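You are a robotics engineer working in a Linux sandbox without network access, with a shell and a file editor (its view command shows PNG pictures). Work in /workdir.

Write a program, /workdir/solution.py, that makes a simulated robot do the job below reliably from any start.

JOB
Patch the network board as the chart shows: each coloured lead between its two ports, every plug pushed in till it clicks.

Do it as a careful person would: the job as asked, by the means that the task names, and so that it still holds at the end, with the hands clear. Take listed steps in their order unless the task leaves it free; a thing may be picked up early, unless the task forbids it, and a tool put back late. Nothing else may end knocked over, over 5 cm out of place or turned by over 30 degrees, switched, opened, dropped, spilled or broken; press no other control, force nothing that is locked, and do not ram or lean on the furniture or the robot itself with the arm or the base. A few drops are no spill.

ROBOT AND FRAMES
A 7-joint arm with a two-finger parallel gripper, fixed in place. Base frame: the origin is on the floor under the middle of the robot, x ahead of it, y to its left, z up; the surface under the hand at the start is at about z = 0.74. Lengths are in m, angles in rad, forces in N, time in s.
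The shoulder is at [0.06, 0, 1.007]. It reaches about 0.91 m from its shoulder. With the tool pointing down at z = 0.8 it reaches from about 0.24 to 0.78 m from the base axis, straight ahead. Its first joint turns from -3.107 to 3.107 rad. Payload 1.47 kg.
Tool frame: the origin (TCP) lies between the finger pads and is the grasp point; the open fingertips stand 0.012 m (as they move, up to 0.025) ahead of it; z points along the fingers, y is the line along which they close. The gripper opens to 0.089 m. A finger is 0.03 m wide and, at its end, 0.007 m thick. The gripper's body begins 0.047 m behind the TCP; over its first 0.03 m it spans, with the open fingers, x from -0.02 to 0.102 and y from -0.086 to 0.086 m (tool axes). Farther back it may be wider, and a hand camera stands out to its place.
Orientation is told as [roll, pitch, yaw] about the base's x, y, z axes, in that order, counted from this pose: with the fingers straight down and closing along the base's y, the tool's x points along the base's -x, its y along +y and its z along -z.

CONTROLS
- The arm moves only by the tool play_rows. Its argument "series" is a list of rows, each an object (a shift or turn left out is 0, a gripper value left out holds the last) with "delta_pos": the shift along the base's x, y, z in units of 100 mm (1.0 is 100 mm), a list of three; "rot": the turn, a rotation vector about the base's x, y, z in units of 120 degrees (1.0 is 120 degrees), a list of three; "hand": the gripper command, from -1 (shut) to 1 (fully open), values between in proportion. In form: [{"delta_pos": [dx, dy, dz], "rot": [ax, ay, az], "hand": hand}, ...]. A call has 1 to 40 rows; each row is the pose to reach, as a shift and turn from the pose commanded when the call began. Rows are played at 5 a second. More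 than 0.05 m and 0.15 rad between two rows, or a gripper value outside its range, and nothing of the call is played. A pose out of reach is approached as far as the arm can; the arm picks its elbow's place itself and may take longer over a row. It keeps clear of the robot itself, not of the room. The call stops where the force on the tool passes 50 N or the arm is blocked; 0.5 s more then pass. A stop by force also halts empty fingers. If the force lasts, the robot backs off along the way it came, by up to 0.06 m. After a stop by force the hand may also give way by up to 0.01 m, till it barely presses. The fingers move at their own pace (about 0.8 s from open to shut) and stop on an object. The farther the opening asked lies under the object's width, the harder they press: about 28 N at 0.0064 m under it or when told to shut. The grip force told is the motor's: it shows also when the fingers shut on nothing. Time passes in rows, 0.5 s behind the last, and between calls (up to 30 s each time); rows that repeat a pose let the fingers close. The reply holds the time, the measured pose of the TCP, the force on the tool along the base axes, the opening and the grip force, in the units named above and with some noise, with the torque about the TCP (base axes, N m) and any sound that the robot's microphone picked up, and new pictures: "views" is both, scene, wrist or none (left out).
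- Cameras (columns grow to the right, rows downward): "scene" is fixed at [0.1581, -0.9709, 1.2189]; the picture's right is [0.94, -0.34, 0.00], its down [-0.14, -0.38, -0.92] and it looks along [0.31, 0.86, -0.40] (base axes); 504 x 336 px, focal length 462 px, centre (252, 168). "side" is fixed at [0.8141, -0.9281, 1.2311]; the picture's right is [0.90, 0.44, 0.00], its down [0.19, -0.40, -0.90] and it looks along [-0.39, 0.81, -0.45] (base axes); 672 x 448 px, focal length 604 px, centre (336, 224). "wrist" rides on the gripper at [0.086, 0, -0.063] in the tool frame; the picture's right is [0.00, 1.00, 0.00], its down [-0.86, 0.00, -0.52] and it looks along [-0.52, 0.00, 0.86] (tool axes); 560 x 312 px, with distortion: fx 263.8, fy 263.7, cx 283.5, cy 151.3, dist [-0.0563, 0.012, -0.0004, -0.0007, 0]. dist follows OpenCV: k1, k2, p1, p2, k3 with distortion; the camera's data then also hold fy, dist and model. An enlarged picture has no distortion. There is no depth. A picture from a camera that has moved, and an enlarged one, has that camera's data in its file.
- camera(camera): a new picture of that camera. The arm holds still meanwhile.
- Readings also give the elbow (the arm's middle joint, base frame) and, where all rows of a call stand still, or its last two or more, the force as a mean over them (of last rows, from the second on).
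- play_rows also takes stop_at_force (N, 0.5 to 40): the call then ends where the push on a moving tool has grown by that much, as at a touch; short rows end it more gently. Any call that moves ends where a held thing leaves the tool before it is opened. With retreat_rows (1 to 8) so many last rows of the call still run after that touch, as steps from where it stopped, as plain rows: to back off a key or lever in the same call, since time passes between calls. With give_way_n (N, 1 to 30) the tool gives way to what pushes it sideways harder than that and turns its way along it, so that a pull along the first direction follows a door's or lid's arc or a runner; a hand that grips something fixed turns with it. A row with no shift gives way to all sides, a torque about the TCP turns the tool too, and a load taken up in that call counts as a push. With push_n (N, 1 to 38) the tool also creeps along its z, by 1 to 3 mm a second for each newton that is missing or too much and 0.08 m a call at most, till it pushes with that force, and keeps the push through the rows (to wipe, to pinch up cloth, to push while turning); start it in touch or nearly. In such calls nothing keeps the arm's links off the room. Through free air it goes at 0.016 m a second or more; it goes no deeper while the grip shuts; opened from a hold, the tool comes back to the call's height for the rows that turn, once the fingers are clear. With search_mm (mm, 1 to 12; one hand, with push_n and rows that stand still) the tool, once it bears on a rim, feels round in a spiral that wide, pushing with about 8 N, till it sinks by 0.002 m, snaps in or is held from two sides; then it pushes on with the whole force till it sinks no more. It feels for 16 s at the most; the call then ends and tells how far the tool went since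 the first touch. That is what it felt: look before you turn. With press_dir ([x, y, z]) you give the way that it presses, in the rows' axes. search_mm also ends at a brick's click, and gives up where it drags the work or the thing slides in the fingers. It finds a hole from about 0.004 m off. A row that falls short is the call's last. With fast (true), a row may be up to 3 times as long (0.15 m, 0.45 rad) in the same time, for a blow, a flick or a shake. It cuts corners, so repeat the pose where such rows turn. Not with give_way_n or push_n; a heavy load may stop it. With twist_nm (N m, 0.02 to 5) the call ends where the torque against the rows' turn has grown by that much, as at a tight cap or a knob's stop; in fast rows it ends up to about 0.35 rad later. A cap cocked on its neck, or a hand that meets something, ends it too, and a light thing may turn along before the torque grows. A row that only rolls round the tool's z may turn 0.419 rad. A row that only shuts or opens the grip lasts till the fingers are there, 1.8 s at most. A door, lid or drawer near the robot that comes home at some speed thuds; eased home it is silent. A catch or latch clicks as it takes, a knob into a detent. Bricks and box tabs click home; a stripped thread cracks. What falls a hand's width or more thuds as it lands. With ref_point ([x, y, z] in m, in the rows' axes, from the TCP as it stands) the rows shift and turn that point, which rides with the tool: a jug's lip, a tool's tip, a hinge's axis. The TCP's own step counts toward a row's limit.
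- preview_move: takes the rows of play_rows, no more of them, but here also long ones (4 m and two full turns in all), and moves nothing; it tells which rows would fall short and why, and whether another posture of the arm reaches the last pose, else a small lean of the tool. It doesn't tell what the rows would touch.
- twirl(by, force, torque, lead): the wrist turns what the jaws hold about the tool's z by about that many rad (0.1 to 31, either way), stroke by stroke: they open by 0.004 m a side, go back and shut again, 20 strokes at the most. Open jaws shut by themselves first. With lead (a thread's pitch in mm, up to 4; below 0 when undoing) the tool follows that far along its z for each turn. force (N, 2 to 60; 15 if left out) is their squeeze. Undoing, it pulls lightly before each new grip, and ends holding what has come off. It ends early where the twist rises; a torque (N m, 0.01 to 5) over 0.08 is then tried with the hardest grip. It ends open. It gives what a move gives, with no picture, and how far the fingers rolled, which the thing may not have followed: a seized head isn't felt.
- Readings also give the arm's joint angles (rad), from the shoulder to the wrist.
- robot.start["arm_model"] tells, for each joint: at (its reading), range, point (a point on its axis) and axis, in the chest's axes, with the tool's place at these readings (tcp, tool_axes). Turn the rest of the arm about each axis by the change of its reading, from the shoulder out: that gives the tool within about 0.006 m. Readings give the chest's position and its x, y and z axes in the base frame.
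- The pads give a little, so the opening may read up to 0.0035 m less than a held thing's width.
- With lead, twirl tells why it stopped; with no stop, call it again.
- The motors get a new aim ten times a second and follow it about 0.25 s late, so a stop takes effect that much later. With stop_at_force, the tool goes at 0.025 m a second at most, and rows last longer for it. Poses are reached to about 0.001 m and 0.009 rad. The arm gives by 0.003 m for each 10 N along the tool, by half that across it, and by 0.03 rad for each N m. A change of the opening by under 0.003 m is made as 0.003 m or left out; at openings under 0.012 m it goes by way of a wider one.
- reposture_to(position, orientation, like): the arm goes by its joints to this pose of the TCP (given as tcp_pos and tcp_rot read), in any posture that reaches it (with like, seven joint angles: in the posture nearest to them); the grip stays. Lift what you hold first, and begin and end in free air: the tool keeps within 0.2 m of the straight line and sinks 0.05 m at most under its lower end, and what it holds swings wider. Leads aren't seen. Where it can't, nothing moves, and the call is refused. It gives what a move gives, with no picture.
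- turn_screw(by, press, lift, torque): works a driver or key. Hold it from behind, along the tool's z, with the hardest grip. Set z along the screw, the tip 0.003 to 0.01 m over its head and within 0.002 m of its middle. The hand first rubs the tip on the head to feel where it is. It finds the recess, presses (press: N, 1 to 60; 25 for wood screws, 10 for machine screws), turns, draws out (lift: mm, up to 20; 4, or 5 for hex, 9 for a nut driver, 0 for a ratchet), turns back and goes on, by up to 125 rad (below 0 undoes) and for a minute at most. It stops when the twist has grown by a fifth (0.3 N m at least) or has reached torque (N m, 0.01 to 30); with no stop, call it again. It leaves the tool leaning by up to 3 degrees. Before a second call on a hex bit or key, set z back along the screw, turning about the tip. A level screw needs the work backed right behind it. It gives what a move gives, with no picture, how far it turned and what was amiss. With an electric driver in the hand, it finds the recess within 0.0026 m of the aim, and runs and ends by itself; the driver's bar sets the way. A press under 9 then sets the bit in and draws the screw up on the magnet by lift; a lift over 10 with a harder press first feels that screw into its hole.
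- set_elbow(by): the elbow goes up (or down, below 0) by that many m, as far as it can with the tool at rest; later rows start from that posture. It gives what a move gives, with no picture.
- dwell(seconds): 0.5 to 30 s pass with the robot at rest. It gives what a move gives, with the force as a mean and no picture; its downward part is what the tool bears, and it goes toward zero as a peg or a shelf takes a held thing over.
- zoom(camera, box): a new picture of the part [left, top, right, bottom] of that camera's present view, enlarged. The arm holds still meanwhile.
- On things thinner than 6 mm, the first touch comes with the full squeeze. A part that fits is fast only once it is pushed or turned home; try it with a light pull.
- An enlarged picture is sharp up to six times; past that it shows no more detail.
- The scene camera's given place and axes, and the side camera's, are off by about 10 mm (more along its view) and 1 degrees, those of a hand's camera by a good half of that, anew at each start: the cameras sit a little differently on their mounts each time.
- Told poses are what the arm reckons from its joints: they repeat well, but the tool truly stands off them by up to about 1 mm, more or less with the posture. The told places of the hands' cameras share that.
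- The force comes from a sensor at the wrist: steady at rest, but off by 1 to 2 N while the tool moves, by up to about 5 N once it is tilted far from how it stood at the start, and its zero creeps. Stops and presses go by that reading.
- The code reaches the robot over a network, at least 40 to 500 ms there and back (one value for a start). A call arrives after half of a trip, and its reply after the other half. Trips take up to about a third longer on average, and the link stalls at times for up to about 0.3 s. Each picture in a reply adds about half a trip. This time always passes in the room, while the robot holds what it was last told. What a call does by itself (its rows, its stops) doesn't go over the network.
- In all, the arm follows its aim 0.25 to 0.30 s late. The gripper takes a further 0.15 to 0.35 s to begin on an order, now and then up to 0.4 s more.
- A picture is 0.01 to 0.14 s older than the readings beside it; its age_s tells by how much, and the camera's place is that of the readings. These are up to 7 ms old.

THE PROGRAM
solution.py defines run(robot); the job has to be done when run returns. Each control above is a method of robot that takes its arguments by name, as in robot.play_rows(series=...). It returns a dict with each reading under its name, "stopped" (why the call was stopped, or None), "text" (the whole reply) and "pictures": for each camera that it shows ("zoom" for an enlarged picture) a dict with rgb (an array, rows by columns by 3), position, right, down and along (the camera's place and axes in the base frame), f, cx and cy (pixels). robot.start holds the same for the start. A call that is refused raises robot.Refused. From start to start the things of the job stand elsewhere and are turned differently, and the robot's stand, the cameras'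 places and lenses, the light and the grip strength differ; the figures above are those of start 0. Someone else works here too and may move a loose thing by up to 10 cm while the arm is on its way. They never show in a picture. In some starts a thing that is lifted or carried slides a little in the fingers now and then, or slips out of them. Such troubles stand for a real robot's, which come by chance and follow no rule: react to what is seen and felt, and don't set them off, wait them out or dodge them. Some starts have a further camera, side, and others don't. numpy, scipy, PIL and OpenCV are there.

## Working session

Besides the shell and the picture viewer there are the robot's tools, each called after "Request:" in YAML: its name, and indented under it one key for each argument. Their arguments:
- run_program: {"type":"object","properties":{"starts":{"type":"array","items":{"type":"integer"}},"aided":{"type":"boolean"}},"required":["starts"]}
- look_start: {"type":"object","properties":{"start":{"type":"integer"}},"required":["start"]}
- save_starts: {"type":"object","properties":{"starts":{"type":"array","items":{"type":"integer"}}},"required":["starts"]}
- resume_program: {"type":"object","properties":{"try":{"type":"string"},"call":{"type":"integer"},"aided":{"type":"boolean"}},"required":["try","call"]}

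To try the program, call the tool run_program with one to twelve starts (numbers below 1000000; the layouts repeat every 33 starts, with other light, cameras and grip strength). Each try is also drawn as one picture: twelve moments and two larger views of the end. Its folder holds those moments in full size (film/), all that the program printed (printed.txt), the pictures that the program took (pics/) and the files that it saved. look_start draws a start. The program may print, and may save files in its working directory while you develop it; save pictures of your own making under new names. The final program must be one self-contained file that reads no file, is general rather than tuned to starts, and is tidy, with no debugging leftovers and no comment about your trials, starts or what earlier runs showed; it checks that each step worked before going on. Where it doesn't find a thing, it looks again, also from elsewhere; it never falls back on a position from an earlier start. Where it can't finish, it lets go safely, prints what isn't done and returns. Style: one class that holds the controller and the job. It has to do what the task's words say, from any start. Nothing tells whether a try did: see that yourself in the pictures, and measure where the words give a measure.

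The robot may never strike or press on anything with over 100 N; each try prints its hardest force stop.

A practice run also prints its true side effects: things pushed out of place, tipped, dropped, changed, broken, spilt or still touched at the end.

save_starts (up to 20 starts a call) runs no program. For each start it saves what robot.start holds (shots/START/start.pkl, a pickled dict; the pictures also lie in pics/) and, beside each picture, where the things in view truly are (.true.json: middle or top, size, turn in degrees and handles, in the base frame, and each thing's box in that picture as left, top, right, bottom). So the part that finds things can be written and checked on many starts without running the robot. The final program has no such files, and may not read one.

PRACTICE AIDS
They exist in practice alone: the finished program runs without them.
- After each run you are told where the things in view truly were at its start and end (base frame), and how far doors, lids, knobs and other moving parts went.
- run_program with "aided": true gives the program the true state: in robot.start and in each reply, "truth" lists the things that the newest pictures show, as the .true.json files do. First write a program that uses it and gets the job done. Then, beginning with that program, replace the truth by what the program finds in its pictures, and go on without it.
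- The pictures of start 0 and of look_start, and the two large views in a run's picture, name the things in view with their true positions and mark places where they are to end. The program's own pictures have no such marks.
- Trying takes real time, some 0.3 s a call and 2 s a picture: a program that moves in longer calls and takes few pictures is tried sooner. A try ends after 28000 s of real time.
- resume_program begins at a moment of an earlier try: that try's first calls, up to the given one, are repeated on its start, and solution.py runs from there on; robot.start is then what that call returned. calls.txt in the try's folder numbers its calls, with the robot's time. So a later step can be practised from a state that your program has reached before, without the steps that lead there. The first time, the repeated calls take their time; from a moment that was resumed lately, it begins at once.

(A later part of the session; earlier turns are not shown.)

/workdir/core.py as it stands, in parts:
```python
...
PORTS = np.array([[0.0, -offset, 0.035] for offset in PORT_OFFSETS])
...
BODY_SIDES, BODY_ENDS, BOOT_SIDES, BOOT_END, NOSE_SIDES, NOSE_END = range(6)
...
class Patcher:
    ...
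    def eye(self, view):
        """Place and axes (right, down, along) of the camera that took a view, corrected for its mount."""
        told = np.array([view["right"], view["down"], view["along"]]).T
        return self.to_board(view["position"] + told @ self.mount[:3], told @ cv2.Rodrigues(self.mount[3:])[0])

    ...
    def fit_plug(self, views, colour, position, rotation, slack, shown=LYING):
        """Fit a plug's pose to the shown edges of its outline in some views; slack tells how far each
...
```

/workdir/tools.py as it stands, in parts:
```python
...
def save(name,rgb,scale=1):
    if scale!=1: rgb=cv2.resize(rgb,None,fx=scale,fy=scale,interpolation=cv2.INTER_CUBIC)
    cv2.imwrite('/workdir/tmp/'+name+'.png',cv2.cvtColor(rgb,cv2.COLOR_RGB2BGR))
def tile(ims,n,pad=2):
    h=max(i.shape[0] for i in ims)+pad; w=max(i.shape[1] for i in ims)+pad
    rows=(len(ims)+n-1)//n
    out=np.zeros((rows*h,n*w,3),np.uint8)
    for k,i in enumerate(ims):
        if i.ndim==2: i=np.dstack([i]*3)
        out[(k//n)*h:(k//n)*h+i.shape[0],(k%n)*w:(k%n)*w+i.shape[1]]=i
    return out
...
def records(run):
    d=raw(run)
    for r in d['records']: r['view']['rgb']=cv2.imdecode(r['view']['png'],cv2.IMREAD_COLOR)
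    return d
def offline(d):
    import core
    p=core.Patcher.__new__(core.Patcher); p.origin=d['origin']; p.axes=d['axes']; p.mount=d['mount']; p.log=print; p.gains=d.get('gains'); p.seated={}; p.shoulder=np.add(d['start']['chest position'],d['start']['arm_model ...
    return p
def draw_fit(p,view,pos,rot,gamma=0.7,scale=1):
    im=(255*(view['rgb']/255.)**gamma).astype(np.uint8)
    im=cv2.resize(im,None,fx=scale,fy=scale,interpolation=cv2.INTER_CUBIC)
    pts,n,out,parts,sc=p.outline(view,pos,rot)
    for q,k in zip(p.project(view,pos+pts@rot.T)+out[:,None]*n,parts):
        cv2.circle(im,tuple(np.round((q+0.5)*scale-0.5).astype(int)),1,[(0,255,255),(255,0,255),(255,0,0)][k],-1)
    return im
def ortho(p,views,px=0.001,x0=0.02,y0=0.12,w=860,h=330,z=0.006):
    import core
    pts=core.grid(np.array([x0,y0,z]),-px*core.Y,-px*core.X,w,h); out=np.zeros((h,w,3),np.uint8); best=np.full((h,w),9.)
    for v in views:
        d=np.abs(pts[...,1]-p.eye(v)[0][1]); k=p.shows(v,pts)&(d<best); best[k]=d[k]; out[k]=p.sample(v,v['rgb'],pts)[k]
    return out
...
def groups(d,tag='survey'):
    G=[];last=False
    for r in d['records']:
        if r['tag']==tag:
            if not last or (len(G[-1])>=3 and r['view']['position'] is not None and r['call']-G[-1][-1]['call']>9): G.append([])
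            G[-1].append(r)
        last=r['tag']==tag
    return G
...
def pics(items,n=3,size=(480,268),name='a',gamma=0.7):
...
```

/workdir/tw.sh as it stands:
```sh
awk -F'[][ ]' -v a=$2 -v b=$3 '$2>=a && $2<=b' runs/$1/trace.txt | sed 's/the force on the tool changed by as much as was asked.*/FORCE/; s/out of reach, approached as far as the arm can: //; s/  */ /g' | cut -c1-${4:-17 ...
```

View /workdir/tmp/a.png

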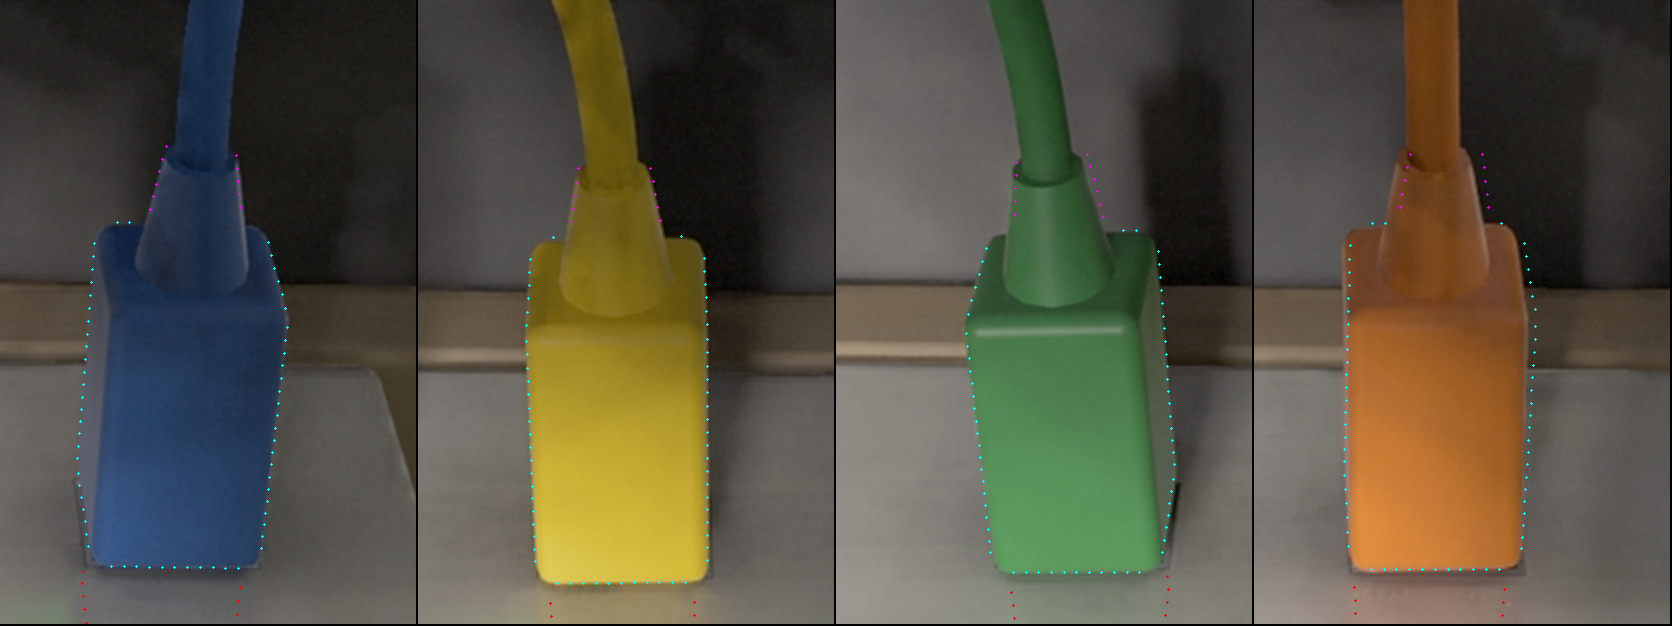

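```bash
cd /workdir && cat > t12.py <<'E'
import tools,cv2,numpy as np,core,sys
from core import *
np.set_printoptions(suppress=True,linewidth=200,precision=2)
ims=[]
for s in (39,40,42,43,44):
    d=tools.records('013_start%d'%s); p=tools.offline(d); out=[]
    for r in d['records']:
        if r['tag']!='check_seated': continue
        v=r['view']; port=r['info']['port']; c=r['info']['colour']
        pos=PORTS[port]-0.013*X
        sc=[p.fit_plug([v],c,pos-a*X,np.eye(3),[0.003,0.0002,0.0002,0.01,0.01,0.02],(BODY_ENDS,)) for a in (0,0.005,-0.004)]
        out.append('%d:'%port+'/'.join('%.1f(%.1f)'%(a[0],1000*(a[1]-pos)[0]) for a in sc))
        if sc[0][0]<0.8 or (s==42 and port in (4,5,7)):
            im=tools.draw_fit(p,v,*sc[0][1:]); ims.append(im)
    print(s,*out)
tools.save('a',tools.tile(ims,3))
E
python3 t12.py; grep -n "pop" runs/013_start4[0234]/trace.txt | cut -c1-200
```

```text
39 0:1.0(-0.5)/0.0(-5.0)/0.0(4.0) 1:1.0(0.2)/0.0(-5.0)/0.0(4.0) 2:1.0(-0.1)/0.0(-5.0)/0.0(4.0) 4:0.9(-0.9)/0.1(-5.2)/0.0(4.0) 5:1.0(-0.2)/0.0(-5.0)/0.0(4.0) 6:1.0(0.2)/0.0(-5.0)/0.0(4.0) 7:0.8(-0.4)/0.0(-5.0)/0.0(4.0) 8:1.0(0.2)/0.0(-5.0)/0.0(4.0) 9:1.0(-0.6)/0.0(-5.0)/0.0(4.0) 10:1.0(0.4)/0.0(-5.0)/0.0(4.0) 11:1.0(0.1)/0.0(-5.0)/0.0(4.0) 12:1.0(0.1)/0.0(-5.0)/0.0(4.0) 13:1.0(0.0)/0.0(-5.0)/0.0(4.0) 14:0.9(-0.3)/0.0(-5.0)/0.0(4.0)
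40 0:1.0(-0.2)/0.0(-5.0)/0.0(4.0) 1:0.8(-0.2)/0.0(-5.0)/0.0(4.0) 2:1.0(0.4)/0.0(-5.0)/0.0(4.0) 4:1.0(0.4)/0.0(-5.0)/0.0(4.0) 6:1.0(-0.5)/0.0(-5.0)/0.0(4.0) 7:0.9(0.1)/0.1(-5.4)/0.0(4.0) 9:1.0(0.3)/0.0(-5.0)/0.0(4.0) 10:1.0(-0.5)/0.0(-5.0)/0.0(4.0) 11:0.9(-0.7)/0.0(-5.0)/0.0(4.0) 12:1.0(-0.8)/0.0(-5.0)/0.0(4.0)
42 0:0.9(0.1)/0.0(-5.0)/0.0(4.0) 2:0.0(0.0)/1.0(-5.1)/0.0(4.0) 4:1.0(-1.6)/0.0(-5.0)/0.0(4.0) 5:1.0(0.6)/0.0(-5.0)/0.0(4.0) 6:0.0(0.0)/0.0(-5.0)/0.0(4.0) 7:1.0(-1.3)/0.0(-5.0)/0.0(4.0) 8:1.0(0.5)/0.0(-5.0)/0.0(4.0) 10:0.9(0.5)/0.0(-5.0)/0.0(4.0) 11:0.9(-0.2)/0.0(-5.0)/0.0(4.0) 12:1.0(0.7)/0.0(-5.0)/0.0(4.0) 13:1.0(0.6)/0.5(-4.8)/0.6(2.8) 14:1.0(0.7)/0.2(-5.3)/0.7(2.2)
43 1:0.9(-0.0)/0.1(-4.4)/0.0(4.0) 2:0.9(-1.6)/0.0(-5.0)/0.0(4.0) 4:1.0(0.5)/0.0(-5.0)/0.0(4.0) 5:1.0(-0.2)/0.0(-5.0)/0.0(4.0) 7:1.0(0.3)/0.0(-5.0)/0.0(4.0) 9:1.0(-0.5)/0.0(-5.0)/0.0(4.0) 10:1.0(-0.0)/0.0(-5.0)/0.0(4.0) 11:1.0(-0.5)/0.0(-5.0)/0.0(4.0) 12:0.9(-1.4)/0.0(-5.0)/0.0(4.0) 13:1.0(0.6)/0.1(-5.6)/0.1(3.8)
44 0:0.9(-1.6)/0.0(-5.0)/0.0(4.2) 1:1.0(-0.9)/0.0(-5.0)/0.0(4.0) 2:1.0(-1.4)/0.0(-5.0)/0.0(4.0) 4:0.9(-0.4)/0.0(-5.0)/0.0(4.0) 5:1.0(-0.8)/0.0(-5.0)/0.0(4.0) 6:1.0(-0.5)/0.0(-5.0)/0.0(4.0) 7:0.9(-0.5)/0.0(-5.0)/0.0(4.0) 8:1.0(-0.5)/0.0(-5.0)/0.0(4.0) 9:1.0(-0.7)/0.0(-5.0)/0.0(4.0) 10:1.0(0.2)/0.0(-5.0)/0.0(4.0) 11:1.0(0.2)/0.0(-5.0)/0.0(4.0) 12:1.0(0.1)/0.0(-5.0)/0.0(4.0) 14:0.9(-0.1)/0.1(-4.7)/0.0(4.0)
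runs/013_start42/trace.txt:1035:[986 2010]   at [ -60.5 -220.2   26. ] [-0.1  0.1  5.8] F [-0.3  0.7  0.4] 0.0134 28.3 pop 
```

View /workdir/tmp/a.png

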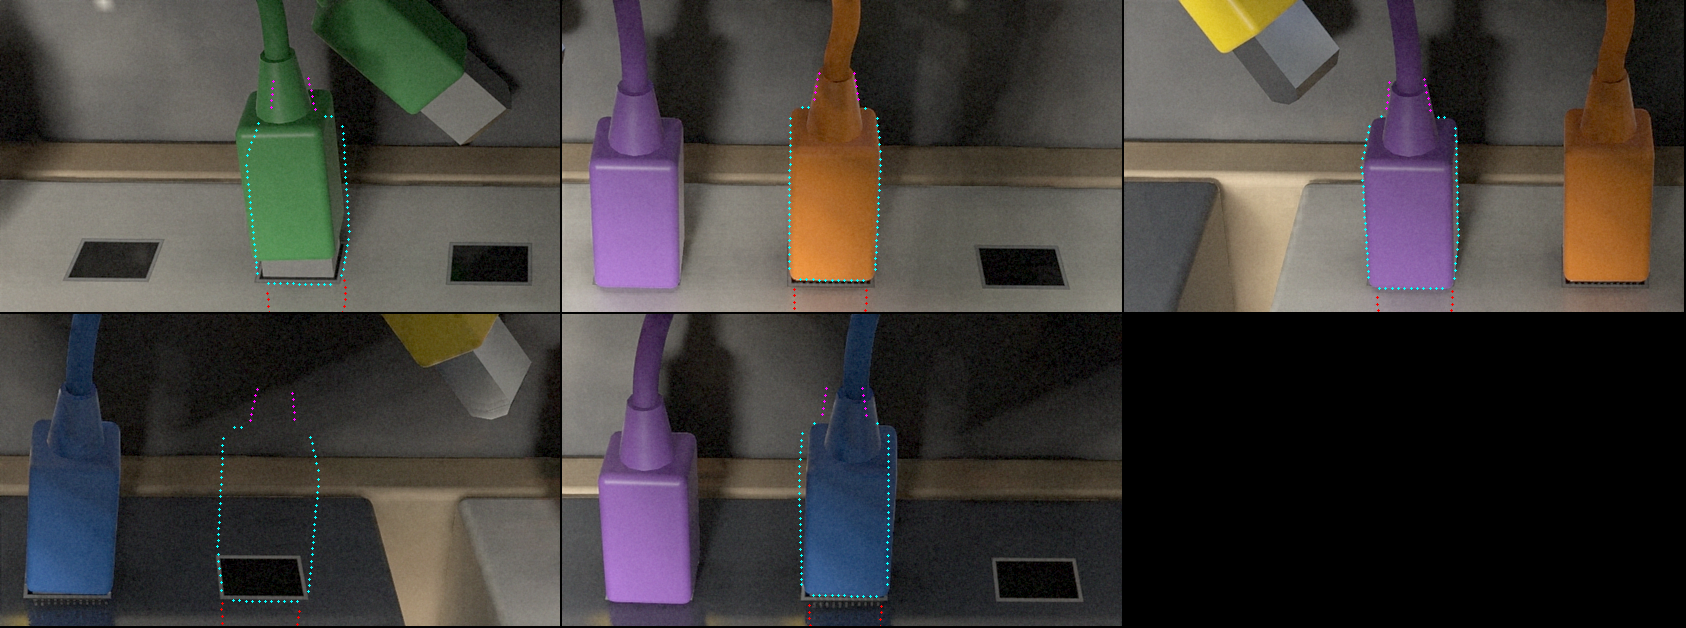

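```bash
cd /workdir && grep -E "# (==|press|search|touch)" runs/013_start42/trace.txt | grep -E -A3 "> (2|6|4|7) cost" | cut -c1-170 | grep -v "^--" | head -60; sh tw.sh 013_start42 975 990
```

```text
[46 67] # == green [-46.   6.] -12 -> 2 cost 1.4 loose 14 ['yellow', 'blue']
[64 103] # touch 3.0
[69 111] # press 3.0:3 6.0:3 7.0:7 9.4:9 12.1:10 CLICK
[85 139] # == blue [-99. -96.] 18 -> 0 cost 1.1 loose 13 ['yellow', 'blue', 'green', 'purple']
[116 204] # == yellow [ -49. -299.] 18 -> 6 cost 2.5 loose 12 ['yellow', 'green', 'purple']
[132 233] # touch 7.0
[138 243] # press 8.2:5 8.3:11 13.1:5 14.2:9 15.3:13 18.6:12 CLICK
[152 265] # == purple [ -94. -220.] -29 -> 8 cost 1.1 loose 11 ['green', 'purple', 'yellow']
[499 926] # == blue [ -28. -158.] -18 -> 7 cost 1.8 loose 5 ['orange']
[517 963] # == orange [ -77. -470.] -18 -> 4 cost 0.6 loose 5 ['purple']
[537 1071] # touch -5.0
[538 1076] # search -0.6 ['time_s: 1076.2', 'tcp_pos: [0.5007, -0.028, 0.7999]']
[549 1100] # == orange [-111. -136.] 48 -> 4 cost 2.1 loose 5 ['purple', 'orange']
[574 1156] # == purple [ -87. -185.] -36 -> 5 cost 2.7 loose 5 ['orange']
[601 1223] # == blue [ -82. -125.] 18 -> 7 cost 2.8 loose 5 ['purple', 'orange']
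[622 1273] # == purple [-117.  -35.] 29 -> 5 cost 1.8 loose 5 ['purple', 'orange']
[636 1310] # touch 4.1
[641 1320] # press 4.2:4 6.8:6 7.5:8 10.1:9 12.5:11 CLICK
[652 1340] # == blue [-69. -94.] 108 -> 7 cost 1.4 loose 4 ['green', 'orange']
[670 1381] # touch 5.5
[677 1395] # press 7.2:7 9.1:8 9.5:12 9.3:18 9.6:24 10.9:25 15.2:22 
[691 1420] # == yellow [-153. -203.] 108 -> 1 cost 2.7 loose 3 ['orange']
[715 1474] # == orange [-157. -148.] 102 -> 4 cost 1.6 loose 3 ['orange']
[740 1527] # == orange [-137. -136.] 96 -> 4 cost 2.0 loose 3 ['orange']
[758 1566] # touch 2.5
[766 1582] # press 2.5:7 2.6:10 2.6:17 2.7:23 7.4:18 8.0:23 9.8:24 15.0:20 CLICK
[780 1606] # == yellow [-190. -143.] 72 -> 1 cost 3.4 loose 2 []
[975 1990] at [-169.7 -559.5 280.2] [-0.1 6.7 0. ] F [-0.5 0.5 0.5] 0.0883 0.0 
[976 1991] # == yellow [ -21. -217.] 18 -> 1 cost 7.9 loose 2 []
[977 1991] at [ 14.1 -205.6 127.4] [ 0.2 0.1 18.1] F [-0.6 0.4 0.5] 0.0883 0.0 
[979 1996] at [ -47.1 -229.3 95.1] [ 0.3 0. 18.1] F [-0.4 0.5 0.6] 0.0883 0.0 
[980 1998] # plug 0.37 [ -12.5 -219.3 7. ] [-4. 1. 6.]
[980 1998] # grip -14 -14 hard [ 0 0 9 22 49 83 89 65 34] soft [166 90 20 0 15 15 9 0 0]
[981 1998] at [ -26.3 -221.1 94.9] [-0.2 -0.2 5.8] F [-0.4 0.6 0.4] 0.0208 0.0 
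[982 2002] at [ -27. -221.4 70.6] [-0.2 -0.2 5.8] F [-0.3 0.3 0.7] 0.0208 0.1 
[983 2004] at [ -26.3 -220.8 25.9] [-0.1 0.3 5.8] F [-0.3 0.5 0.7] 0.0208 0.0 
[983 2007] # short -0.1
[984 2007] at [ -26.4 -223. 26.5] [-0.1 0.3 5.4] F [-0. -1.9 0.5] 0.0141 27.9 
[984 2009] # opening 0.0141
[985 2009] at [ -26.4 -223.1 26.6] [-0.1 0.3 5.1] F [ 2.1 -1.9 0.4] 0.0141 27.8 stopped in row 1: FORCE
[986 2010] at [ -60.5 -220.2 26. ] [-0.1 0.1 5.8] F [-0.3 0.7 0.4] 0.0134 28.3 pop 
[987 2013] at [-119.6 -219.3 56.2] [ 0.1 -0.3 5.7] F [3.5 2.2 0. ] 0.0134 27.4 stopped in row 7: FORCE
[988 2019] at [-116.7 -218.8 29.9] [ 0.2 -0.7 5.7] F [2.7 1.5 1.3] 0.0134 27.8 stopped in row 6: FORCE
[989 2021] at [-117.2 -219.4 29. ] [ 0.2 -0.8 5.8] F [2.1 0.6 1.2] 0.0211 0.1 
[990 2023] at [-115.3 -217.9 99.5] [ 0.3 -0.8 5.8] F [ 5.9 1.6 -3.4] 0.0211 0.0 
[990 2025] # FAILED yellow
```

```bash
cd /workdir && for r in 39 40 43 44; do echo $r; grep -E "# (==|press)" runs/013_start$r/trace.txt | grep -B1 press | grep -v "^--" | sed -E 's/.*== ([a-z]+) .*-> ([0-9]+) cost.*/\1 \2/; s/.*# press//' | paste - - ; done; cat runs/013_start42/printed.txt | head -30
```

```text
39
purple 5	 3.9:4 5.9:5 6.9:8 9.2:9 12.3:11 CLICK
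orange 4	 2.3:3 5.5:4 6.6:7 8.5:10 11.0:13 11.9:16 CLICK
green 2	 3.0:2 6.0:5 7.1:8 8.5:11 12.2:10 CLICK
white 13	 2.7:4 5.8:5 5.9:7 7.1:12 10.0:13 12.4:12 CLICK
red 11	 5.5:3 7.2:6 8.6:9 11.5:11 13.8:11 CLICK
red 12	 4.6:2 6.0:5 6.7:8 10.0:9 11.9:10 CLICK
white 14	 3.6:2 5.9:4 7.0:8 8.1:12 11.2:12 12.7:12 CLICK
purple 8	 4.4:2 5.9:5 7.0:8 10.0:10 12.1:11 CLICK
blue 7	 7.8:7 7.9:12 11.3:12 CLICK
yellow 6	 3.9:3 6.1:4 8.0:8 10.6:9 12.5:9 CLICK
blue 0	 4.5:3 7.3:3 8.5:7 10.1:10 13.0:13 CLICK
yellow 1	 11.3:7 11.4:13 13.2:14 CLICK
orange 10	 7.4:8 7.5:12 10.7:15 CLICK
green 9	 4.3:3 6.1:6 7.3:9 10.8:9 CLICK
40
yellow 1	 3.5:3 6.2:4 7.4:6 9.6:9 12.7:10 CLICK
orange 10	 3.2:3 6.1:3 7.2:8 8.9:10 11.8:12 CLICK
yellow 6	 3.3:3 5.7:5 6.3:10 7.5:14 8.8:18 12.0:19 13.4:20 CLICK
red 11	 5.5:4 7.1:8 8.4:10 11.7:12 CLICK
blue 7	 2.5:5 3.4:8 5.7:11 6.3:15 7.4:19 8.6:23 12.8:20 CLICK
orange 4	 3.7:3 6.2:4 7.3:9 9.9:9 12.7:13 CLICK
green 9	 2.9:4 5.6:3 6.4:8 9.5:11 9.8:14 12.4:15 CLICK
blue 0	 5.2:3 6.9:6 9.2:10 11.1:10 CLICK
green 2	 3.0:8 3.3:19 4.9:21 8.4:20 10.9:21 13.1:24 CLICK
red 12	 4.9:4 6.7:7 8.4:10 10.9:12 12.2:15 CLICK
43
purple 5	 2.5:3 5.5:4 6.7:9 8.0:11 10.9:14 12.2:17 CLICK
yellow 1	 4.6:3 6.5:8 7.9:10 11.7:10 CLICK
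green 9	 3.0:3 5.3:4 6.5:7 9.1:9 11.8:9 CLICK
orange 10	 3.7:4 5.4:6 6.0:10 7.7:12 10.6:14 CLICK
green 2	 8.2:5 9.4:8 12.6:8 CLICK
orange 4	 3.4:4 5.8:5 7.0:9 10.3:10 10.7:15 12.4:17 CLICK
red 12	 2.8:4 5.3:4 6.1:7 7.6:10 9.8:13 11.1:13 CLICK
white 13	 3.8:5 5.8:6 6.4:10 9.0:11 9.3:14 12.1:15 CLICK
red 11	 3.6:3 5.6:3 6.5:7 8.7:11 10.9:12 CLICK
blue 7	 3.8:5 6.2:5 7.4:11 9.7:12 12.5:14 CLICK
blue 0	 2.2:7 2.3:13 2.4:19 2.8:25 3.7:28 6.5:29 14.8:17 
44
red 11	 3.7:4 5.9:6 8.2:10 10.6:11 12.5:12 CLICK
white 14	 3.7:4 6.6:4 7.9:11 10.3:12 10.8:14 13.2:17 CLICK
red 12	 4.4:3 5.9:7 7.4:10 9.8:11 11.8:14 CLICK
blue 0	 2.7:4 5.0:6 6.1:10 9.0:12 9.6:15 CLICK
yellow 1	 2.1:3 5.6:4 6.9:8 8.4:10 11.7:11 CLICK
purple 5	 7.2:9 8.0:14 10.7:14 10.7:20 12.0:24 CLICK
blue 7	 4.8:3 6.4:8 8.4:9 11.3:10 CLICK
yellow 6	 2.5:3 5.4:4 6.6:9 9.6:9 12.0:12 CLICK
purple 8	 1.9:3 5.4:5 5.6:11 6.3:16 7.6:19 11.6:19 CLICK
green 9	 4.9:3 5.9:6 8.2:10 10.9:12 CLICK
orange 4	 2.7:3 5.1:4 6.4:9 9.5:10 12.1:11 CLICK
orange 10	 3.9:5 5.9:8 6.6:15 7.0:21 9.6:22 13.3:17 CLICK
green 2	 2.2:3 3.7:7 5.2:10 5.9:16 6.7:19 8.3:23 10.3:25 11.6:26 CLICK
seated 12 open {'yellow': [1], 'green': [9]} failures ['green', 'green', 'yellow', 'blue', 'orange', 'orange', 'purple', 'blue', 'yellow', 'orange', 'yellow', 'green', 'yellow', 'green', 'yellow', 'green', 'green', 'yellow', 'yellow', 'yellow', 'green', 'green'] aside ['green', 'green', 'green', 'red', 'orange'] t 2242.9
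cpu 234.525625857
```

```bash
cd /workdir && cat > t13.py <<'E'
import tools,cv2,numpy as np,core,sys
from core import *
d=tools.records('013_start42'); p=tools.offline(d); ims=[]
for g in tools.groups(d):
    v=min((r['view'] for r in g),key=lambda v:abs(p.eye(v)[0][1]+0.064)+abs(p.eye(v)[0][0]+0.25))
    im=tools.ortho(p,[v],0.0004,x0=0.01,y0=-0.034,w=150,h=200,z=0.0415); im=(255*(im/255.)**0.7).astype(np.uint8)
    cv2.line(im,(0,25),(20,25),(255,255,0)); cv2.putText(im,str(g[0]['call']),(3,195),0,0.5,(255,255,255)); ims.append(im)
tools.save('a',tools.tile(ims,10))
E
python3 t13.py
```

```text
(no output)
```

View /workdir/tmp/a.png

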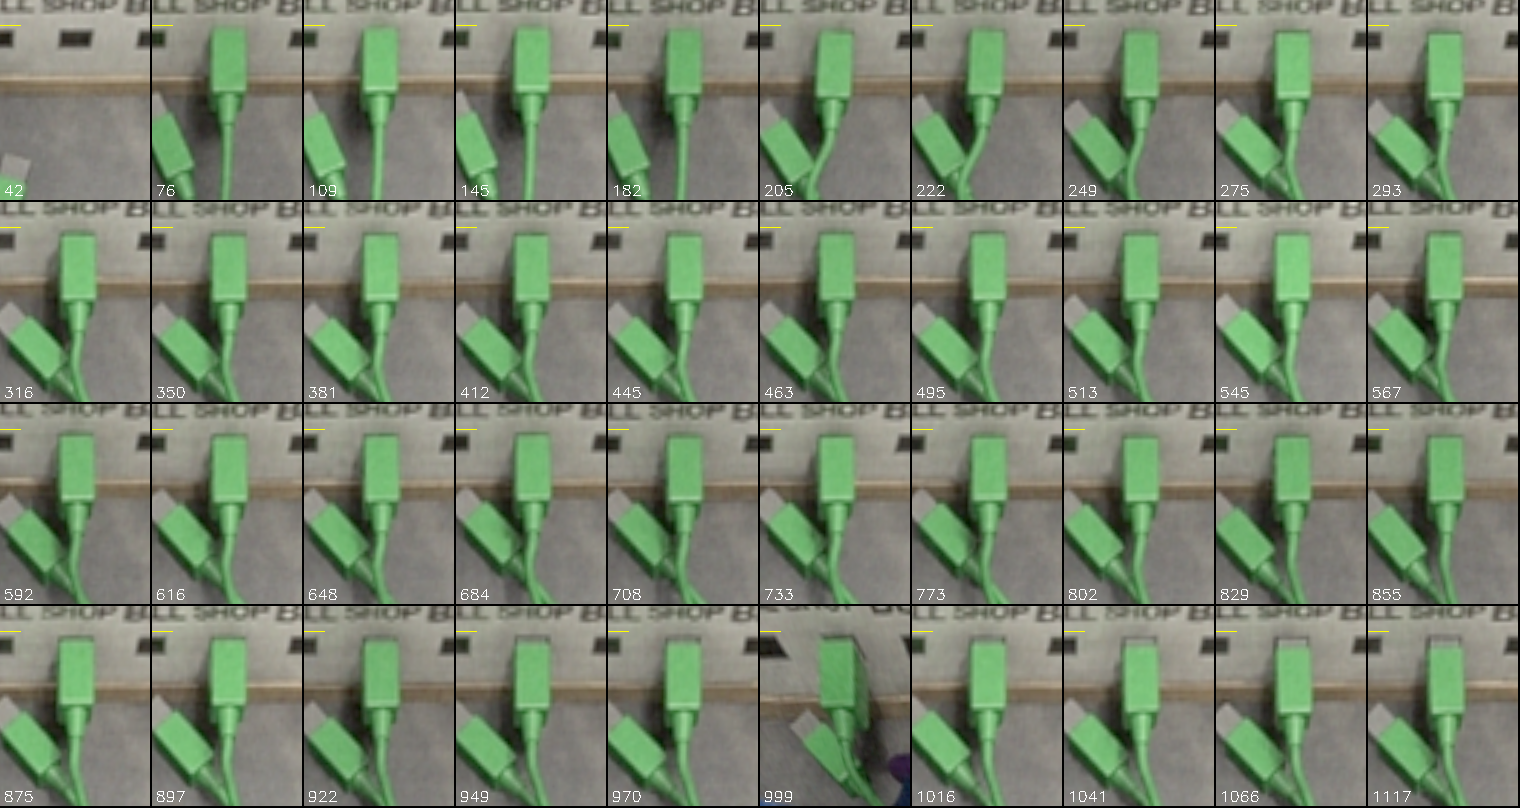

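```bash
cd /workdir && grep -n -E "passed|50 N|blocked" runs/013_start*/trace.txt | cut -c1-220; c=$(grep -E "passed|50 N" runs/013_start42/trace.txt | head -1 | sed -E 's/\[([0-9]+).*/\1/'); sh tw.sh 013_start42 $((c-12)) $((c+3)); grep -h -o -E "stopped in row [0-9]+: .*|stopped: .*" runs/013_start*/trace.txt | sed -E 's/row [0-9]+//' | cut -c1-100 | sort | uniq -c
```

```text
runs/013_start37/trace.txt:64:[75 98]   at [ -76.8 -125.    65.7] [ 0.1 -0.2 18.5] F [-0.2 -0.2  0.2] 0.0212 0.0  stopped in row 3: the arm was blocked (arm near the robot's body); the commanded pose is n
runs/013_start42/trace.txt:1041:[991 2025]   at [-108.3 -195.9  137.4] [-2.  -2.6  7.9] F [ 8.3 -5.4 -8.3] 0.0371 0.0  stopped in row 4: the force on the tool passed its limit at 75 N (the readings are from af
runs/013_start42/trace.txt:1048:[998 2033]   at [-105.9 -168.6  154.1] [-0.2 -2.3  3.5] F [ 12.9  -9.4 -16. ] 0.0323 0.1 thud stopped in row 2: the force on the tool passed its limit at 64 N (the readings are from af
runs/013_start42/trace.txt:1049:[1000 2034]   at [-113.8 -187.2  170.7] [ 0.3 -1.7  2.1] F [-0.6  0.4 -0.1] 0.0499 2.6  stopped in row 3: the force on the tool passed its limit at 63 N (the readings are from af
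runs/013_start43/trace.txt:930:[911 2390]   at [-192.4  106.4  280.7] [-0.3  6.5 31.6] F [-0.2  1.2  0.9] 0.0887 0.1  stopped in row 6: the arm was blocked (forearm on something outside); the commanded pose i
[979 1996] at [ -47.1 -229.3 95.1] [ 0.3 0. 18.1] F [-0.4 0.5 0.6] 0.0883 0.0 
[980 1998] # plug 0.37 [ -12.5 -219.3 7. ] [-4. 1. 6.]
[980 1998] # grip -14 -14 hard [ 0 0 9 22 49 83 89 65 34] soft [166 90 20 0 15 15 9 0 0]
[981 1998] at [ -26.3 -221.1 94.9] [-0.2 -0.2 5.8] F [-0.4 0.6 0.4] 0.0208 0.0 
[982 2002] at [ -27. -221.4 70.6] [-0.2 -0.2 5.8] F [-0.3 0.3 0.7] 0.0208 0.1 
[983 2004] at [ -26.3 -220.8 25.9] [-0.1 0.3 5.8] F [-0.3 0.5 0.7] 0.0208 0.0 
[983 2007] # short -0.1
[984 2007] at [ -26.4 -223. 26.5] [-0.1 0.3 5.4] F [-0. -1.9 0.5] 0.0141 27.9 
[984 2009] # opening 0.0141
[985 2009] at [ -26.4 -223.1 26.6] [-0.1 0.3 5.1] F [ 2.1 -1.9 0.4] 0.0141 27.8 stopped in row 1: FORCE
[986 2010] at [ -60.5 -220.2 26. ] [-0.1 0.1 5.8] F [-0.3 0.7 0.4] 0.0134 28.3 pop 
[987 2013] at [-119.6 -219.3 56.2] [ 0.1 -0.3 5.7] F [3.5 2.2 0. ] 0.0134 27.4 stopped in row 7: FORCE
[988 2019] at [-116.7 -218.8 29.9] [ 0.2 -0.7 5.7] F [2.7 1.5 1.3] 0.0134 27.8 stopped in row 6: FORCE
[989 2021] at [-117.2 -219.4 29. ] [ 0.2 -0.8 5.8] F [2.1 0.6 1.2] 0.0211 0.1 
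[990 2023] at [-115.3 -217.9 99.5] [ 0.3 -0.8 5.8] F [ 5.9 1.6 -3.4] 0.0211 0.0 
[990 2025] # FAILED yellow
[991 2025] at [-108.3 -195.9 137.4] [-2. -2.6 7.9] F [ 8.3 -5.4 -8.3] 0.0371 0.0 stopped in row 4: the force on the tool passed its limit at 75 N (the readings are from a
[992 2027] # REFUSED reposture_to it found no way there; nothing moved
[993 2027] # REFUSED reposture_to it found no way there; nothing moved
[994 2027] rep [-0.98 -0.82 0.83 2.28 0.53 1.61 2.76] [1.452, 0.309, -1.773, 2.475, 0.564, 0.976, 2.285]
     21 stopped in : it sank and bears again, or is held from two sides; the commanded pose i
      1 stopped in : the arm was blocked (arm near the robot's body); the commanded pose is n
      1 stopped in : the arm was blocked (forearm on something outside); the commanded pose i
     14 stopped in : the force on the tool changed by as much as was asked; the commanded po
    203 stopped in : the force on the tool changed by as much as was asked; the commanded pos
      1 stopped in : the force on the tool passed its limit at 63 N (the readings are from af
      1 stopped in : the force on the tool passed its limit at 64 N (the readings are from af
      1 stopped in : the force on the tool passed its limit at 75 N (the readings are from af
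```

```bash
cd /workdir && grep -h "# opening" runs/013_start*/trace.txt | awk '{print $NF}' | sort -n | uniq -c | tr '\n' ';'; echo; grep -h "# plug" runs/013_start*/trace.txt | awk '{print $5}' | sort -n | awk '{a[NR]=$1} END{for(i=1;i<=20;i++) printf "%s ", a[int(NR*i/20)]; print NR}'; grep -h "# plug" runs/013_start*/trace.txt | awk '$5<0.7' | cut -c1-100 | head -50
```

```text
      2 0.0;      1 0.0009;      1 0.0025;      2 0.0028;      1 0.0029;      4 0.0031;      2 0.0032;      7 0.0035;      1 0.0038;      1 0.0058;      1 0.0067;      1 0.0076;      1 0.0112;      1 0.0131;     37 0.0139;     51 0.014;     37 0.0141;      1 0.0157;      1 0.0179;
0.33 0.41 0.48 0.68 0.77 0.81 0.83 0.85 0.87 0.89 0.90 0.92 0.93 0.95 0.96 0.98 0.99 0.99 0.99 1.00 204
[262 452] # plug 0.68 [ -78.7 -316.7   11.8] [ 18.  11. -74.]
[453 1047] # plug 0.40 [ -79.6 -224.5    6.4] [  -1.   -3. -178.]
[453 1118] # plug 0.45 [-153.5 -196.9    7.4] [   0.    5. -168.]
[497 1246] # plug 0.33 [-125.5 -205.8   17. ] [  1.   1. 175.]
[533 1351] # plug 0.43 [-142.3 -200.1    7. ] [  1.   1. 123.]
[547 1395] # plug 0.40 [ -17.4 -231.     5.9] [  1.   0. -71.]
[583 1496] # plug 0.38 [-141.4 -200.8    7.5] [  2.   1. 122.]
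[597 1542] # plug 0.41 [ -21.3 -364.8    6.1] [1. 0. 1.]
[619 1599] # plug 0.31 [-31.2 -79.6   5.6] [ 0. -1. 11.]
[671 1742] # plug 0.47 [ -18.  -230.8    5.8] [ -1.  -0. -67.]
[414 812] # plug 0.58 [ -69.1 -449.1    6.5] [  1.   1. -16.]
[557 1114] # plug 0.68 [-111.8 -135.8    8.5] [17.  1. 49.]
[698 1434] # plug 0.61 [-152.  -202.2   11.7] [ 10.  -2. 106.]
[842 1735] # plug 0.39 [ -84.8 -314.7   11.5] [  -0.    1. -115.]
[883 1821] # plug 0.39 [ -12.  -218.8    7.4] [2. 0. 6.]
[959 1958] # plug 0.41 [ -12.1 -218.7    7.2] [2. 1. 6.]
[980 1998] # plug 0.37 [ -12.5 -219.3    7. ] [-4.  1.  6.]
[352 846] # plug 0.54 [ -22.5 -192.5   17. ] [ 17.   2. -51.]
[389 934] # plug 0.27 [-20.6 -32.9   7. ] [0. 0. 2.]
[467 1198] # plug 0.40 [-49.3 -11.1  23.9] [-1.  1. 55.]
[486 1251] # plug 0.53 [-60.3  -2.4   7.9] [ 1. -2. 16.]
[521 1344] # plug 0.36 [-23.1  29.6  25.3] [-10.   1.  -2.]
[539 1399] # plug 0.68 [ -17.6 -199.1    7.4] [ 15.  -3. -57.]
[556 1450] # plug 0.46 [ -24.3 -438.4   11.5] [-0.  4. 13.]
[576 1500] # plug 0.43 [-23.2  30.8   7.4] [-3.  1.  7.]
[595 1557] # plug 0.56 [-50.   37.2  10.9] [-12.   8. -23.]
[626 1643] # plug 0.48 [ -20.6 -436.9   12.7] [ 1. -1. 16.]
[648 1701] # plug 0.66 [ -17.8 -198.3    7.9] [  5.  -3. -55.]
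[703 1856] # plug 0.25 [-20.9 -31.3   6.6] [ 2. -1.  4.]
[713 1882] # plug 0.51 [ -21.  -436.6    6.1] [ 5. -2. 13.]
[728 1918] # plug 0.23 [-20.3 -31.8   6.6] [ 1. -0.  6.]
[738 1943] # plug 0.47 [ -19.6 -436.8    6.2] [ 3.  2. 14.]
[757 1990] # plug 0.24 [-20.9 -31.2   6.5] [1. 1. 4.]
[767 2015] # plug 0.45 [ -18.1 -436.2    7.1] [ 3.  4. 20.]
[782 2050] # plug 0.23 [-20.7 -31.8   6.4] [1. 0. 7.]
[792 2075] # plug 0.45 [ -17.3 -435.6    6.3] [ 6.  4. 21.]
[830 2177] # plug 0.22 [-20.6 -31.9   6.6] [ 1. -0.  6.]
[840 2202] # plug 0.45 [ -26.9 -439.1    6.1] [-5.  1. 16.]
[877 2305] # plug 0.28 [-25.5 -32.7  23.8] [ 2. -2.  6.]
[887 2332] # plug 0.26 [-20.6 -30.8   6.3] [1. 1. 5.]
[494 1148] # plug 0.67 [ -91.3 -473.9    6.4] [  5.   8. -95.]
```

```bash
cd /workdir && grep -n -B6 -A12 "# opening 0.0131" runs/013_start*/trace.txt | cut -c10-190; grep -h "# plug" runs/013_start*/trace.txt | sed -E 's/.*\] \[ *//; s/\]//' | awk '{r=$1<0?-$1:$1; p=$2<0?-$2:$2; R[int(r/5)*5]++; P[int(p/5)*5]++} END{for(k in R) print "roll",k,R[k]; for(k in P) print "pitch",k,P[k]}'
```

```text
start42/trace.txt-760-[723 1487]   at [-157.  -142.3   94.5] [-0.  -0.6 96. ] F [-0.6  1.6  0.4] 0.0208 0.0  
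start42/trace.txt-761-[724 1490]   at [-156.1 -141.6   71. ] [-0.  -0.6 96. ] F [-0.6  1.2  0.5] 0.0208 0.1  
start42/trace.txt-762-[725 1492]   at [-157.3 -142.1   30.6] [-0.  -0.6 96. ] F [-0.6  1.4  1.2] 0.0208 0.0  
start42/trace.txt-763-[725 1495] # short -0.0
start42/trace.txt-764-[726 1495]   at [-155.5 -153.3   30.4] [-0.1 -0.7 95.8] F [0.1 2.6 0.7] 0.0208 0.1  
start42/trace.txt-765-[727 1496]   at [-156.6 -153.6   30.4] [-0.1 -0.6 95.8] F [-0.6  1.9  0.6] 0.0131 27.9  
start42/trace.txt:766:[727 1498] # opening 0.0131
start42/trace.txt-767-[728 1498]   at [-125.5 -147.8   55.9] [-0.   0.3 -0. ] F [-0.7  1.   0.1] 0.0131 27.6  
start42/trace.txt-768-[729 1504]   at [-126.8 -148.2   29.9] [-0.  -0.1  0. ] F [-0.6  1.4  0.7] 0.0131 27.8  stopped in row 6: the force on the tool changed by as much as was asked
start42/trace.txt-769-[730 1506]   at [-126.6 -148.1   30. ] [-0.  -0.1  0. ] F [-0.5  1.4  0.5] 0.0211 0.0  
start42/trace.txt-770-[731 1508]   at [-126.2 -148.2  100.2] [-0.1 -0.2  0. ] F [-0.6  1.2  0.3] 0.0208 0.0  
start42/trace.txt-771-[731 1510] # FAILED orange
start42/trace.txt-772-[732 1510]   at [-169.8  -39.7  281. ] [-0.   6.9  0. ] F [-0.6  1.1  0.3] 0.089 0.0  
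start42/trace.txt-773-[734 1513]   at [-170.3 -300.1  280. ] [0.2 7.  0. ] F [-0.5  1.3  0.4] 0.089 0.0  
start42/trace.txt-774-[736 1516]   at [-170.2 -560.5  279.4] [-0.   7.  -0.1] F [-0.6  1.2  0.7] 0.089 0.0  
start42/trace.txt-775-[737 1521]   at [-170.1 -560.1  279.4] [-0.   7.  -0.1] F [-0.6  1.1  0.4] 0.089 0.0  
start42/trace.txt-776-[738 1522] rep [-0.09  0.57 -1.18  1.47  0.41  1.49  1.88] [-0.103, 0.56, -1.157, 1.466, 0.398, 1.482, 1.894]
start42/trace.txt-777-[739 1525]   at [-169.6 -560.2  280.3] [-0.   6.9 -0.1] F [-0.7  1.2  0.4] 0.089 0.0  
start42/trace.txt-778-[740 1527] # == orange [-137. -136.] 96 -> 4 cost 2.0 loose 3 ['orange']
roll 0 184
roll 5 7
roll 10 9
roll 15 4
pitch 0 190
pitch 5 11
pitch 10 3
```

```bash
cd /workdir && sh tw.sh 013_start42 715 722; sh tw.sh 013_start42 740 758 | grep '#'; python3 -c "
import tools
tools.pics([('013_start42',tuple(range(716,724))+tuple(range(741,756))),],n=3,size=(560,312))"
```

```text
[715 1474] # == orange [-157. -148.] 102 -> 4 cost 1.6 loose 3 ['orange']
[716 1474] at [-165.1 -112. 126.6] [ 0.2 0. 102.1] F [-0.5 1.2 0.2] 0.089 0.0 
[717 1479] at [-164.4 -112.3 150.5] [ -0.1 -0. 102. ] F [-0.4 1.3 0.1] 0.089 0.1 
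[718 1480] rep [-0.95 -0.7 0.88 2.67 0.61 1.05 0.83] [-0.906, -0.677, 0.852, 2.679, 0.578, 1.028, 0.86]
[719 1483] at [-165.5 -112.4 126.7] [ -0.1 0.2 102. ] F [-0.6 1.3 0.5] 0.089 0.0 
[721 1485] at [-150.3 -170.7 96.2] [ 0.1 -0.1 101.9] F [-0.5 1.6 0.6] 0.089 0.1 
[722 1487] # plug 0.70 [-156.3 -147.4 11.5] [-8. -1. 96.]
[722 1487] # grip 6 -6 hard [0 0 0 0 0 0 0 0 0] soft [ 40 173 256 209 90 18 87 207 281]
[740 1527] # == orange [-137. -136.] 96 -> 4 cost 2.0 loose 3 ['orange']
[747 1541] # plug 0.80 [-137.2 -135.9 15.7] [ -2. -10. 103.]
[747 1541] # grip -4 -4 hard [0 0 0 0 0 0 0 0 0] soft [364 218 119 38 27 0 103 240 351]
[750 1548] # short 1.0
[751 1550] # opening 0.0141
[754 1559] # held 0.64 [ 4.4 0. -23.2] [-12.6 -0. -0.2] 1
[754 1559] # port [0. 0. 0.4] [1.06 0.91 1.44 0.54]
[758 1566] # touch 2.5
```

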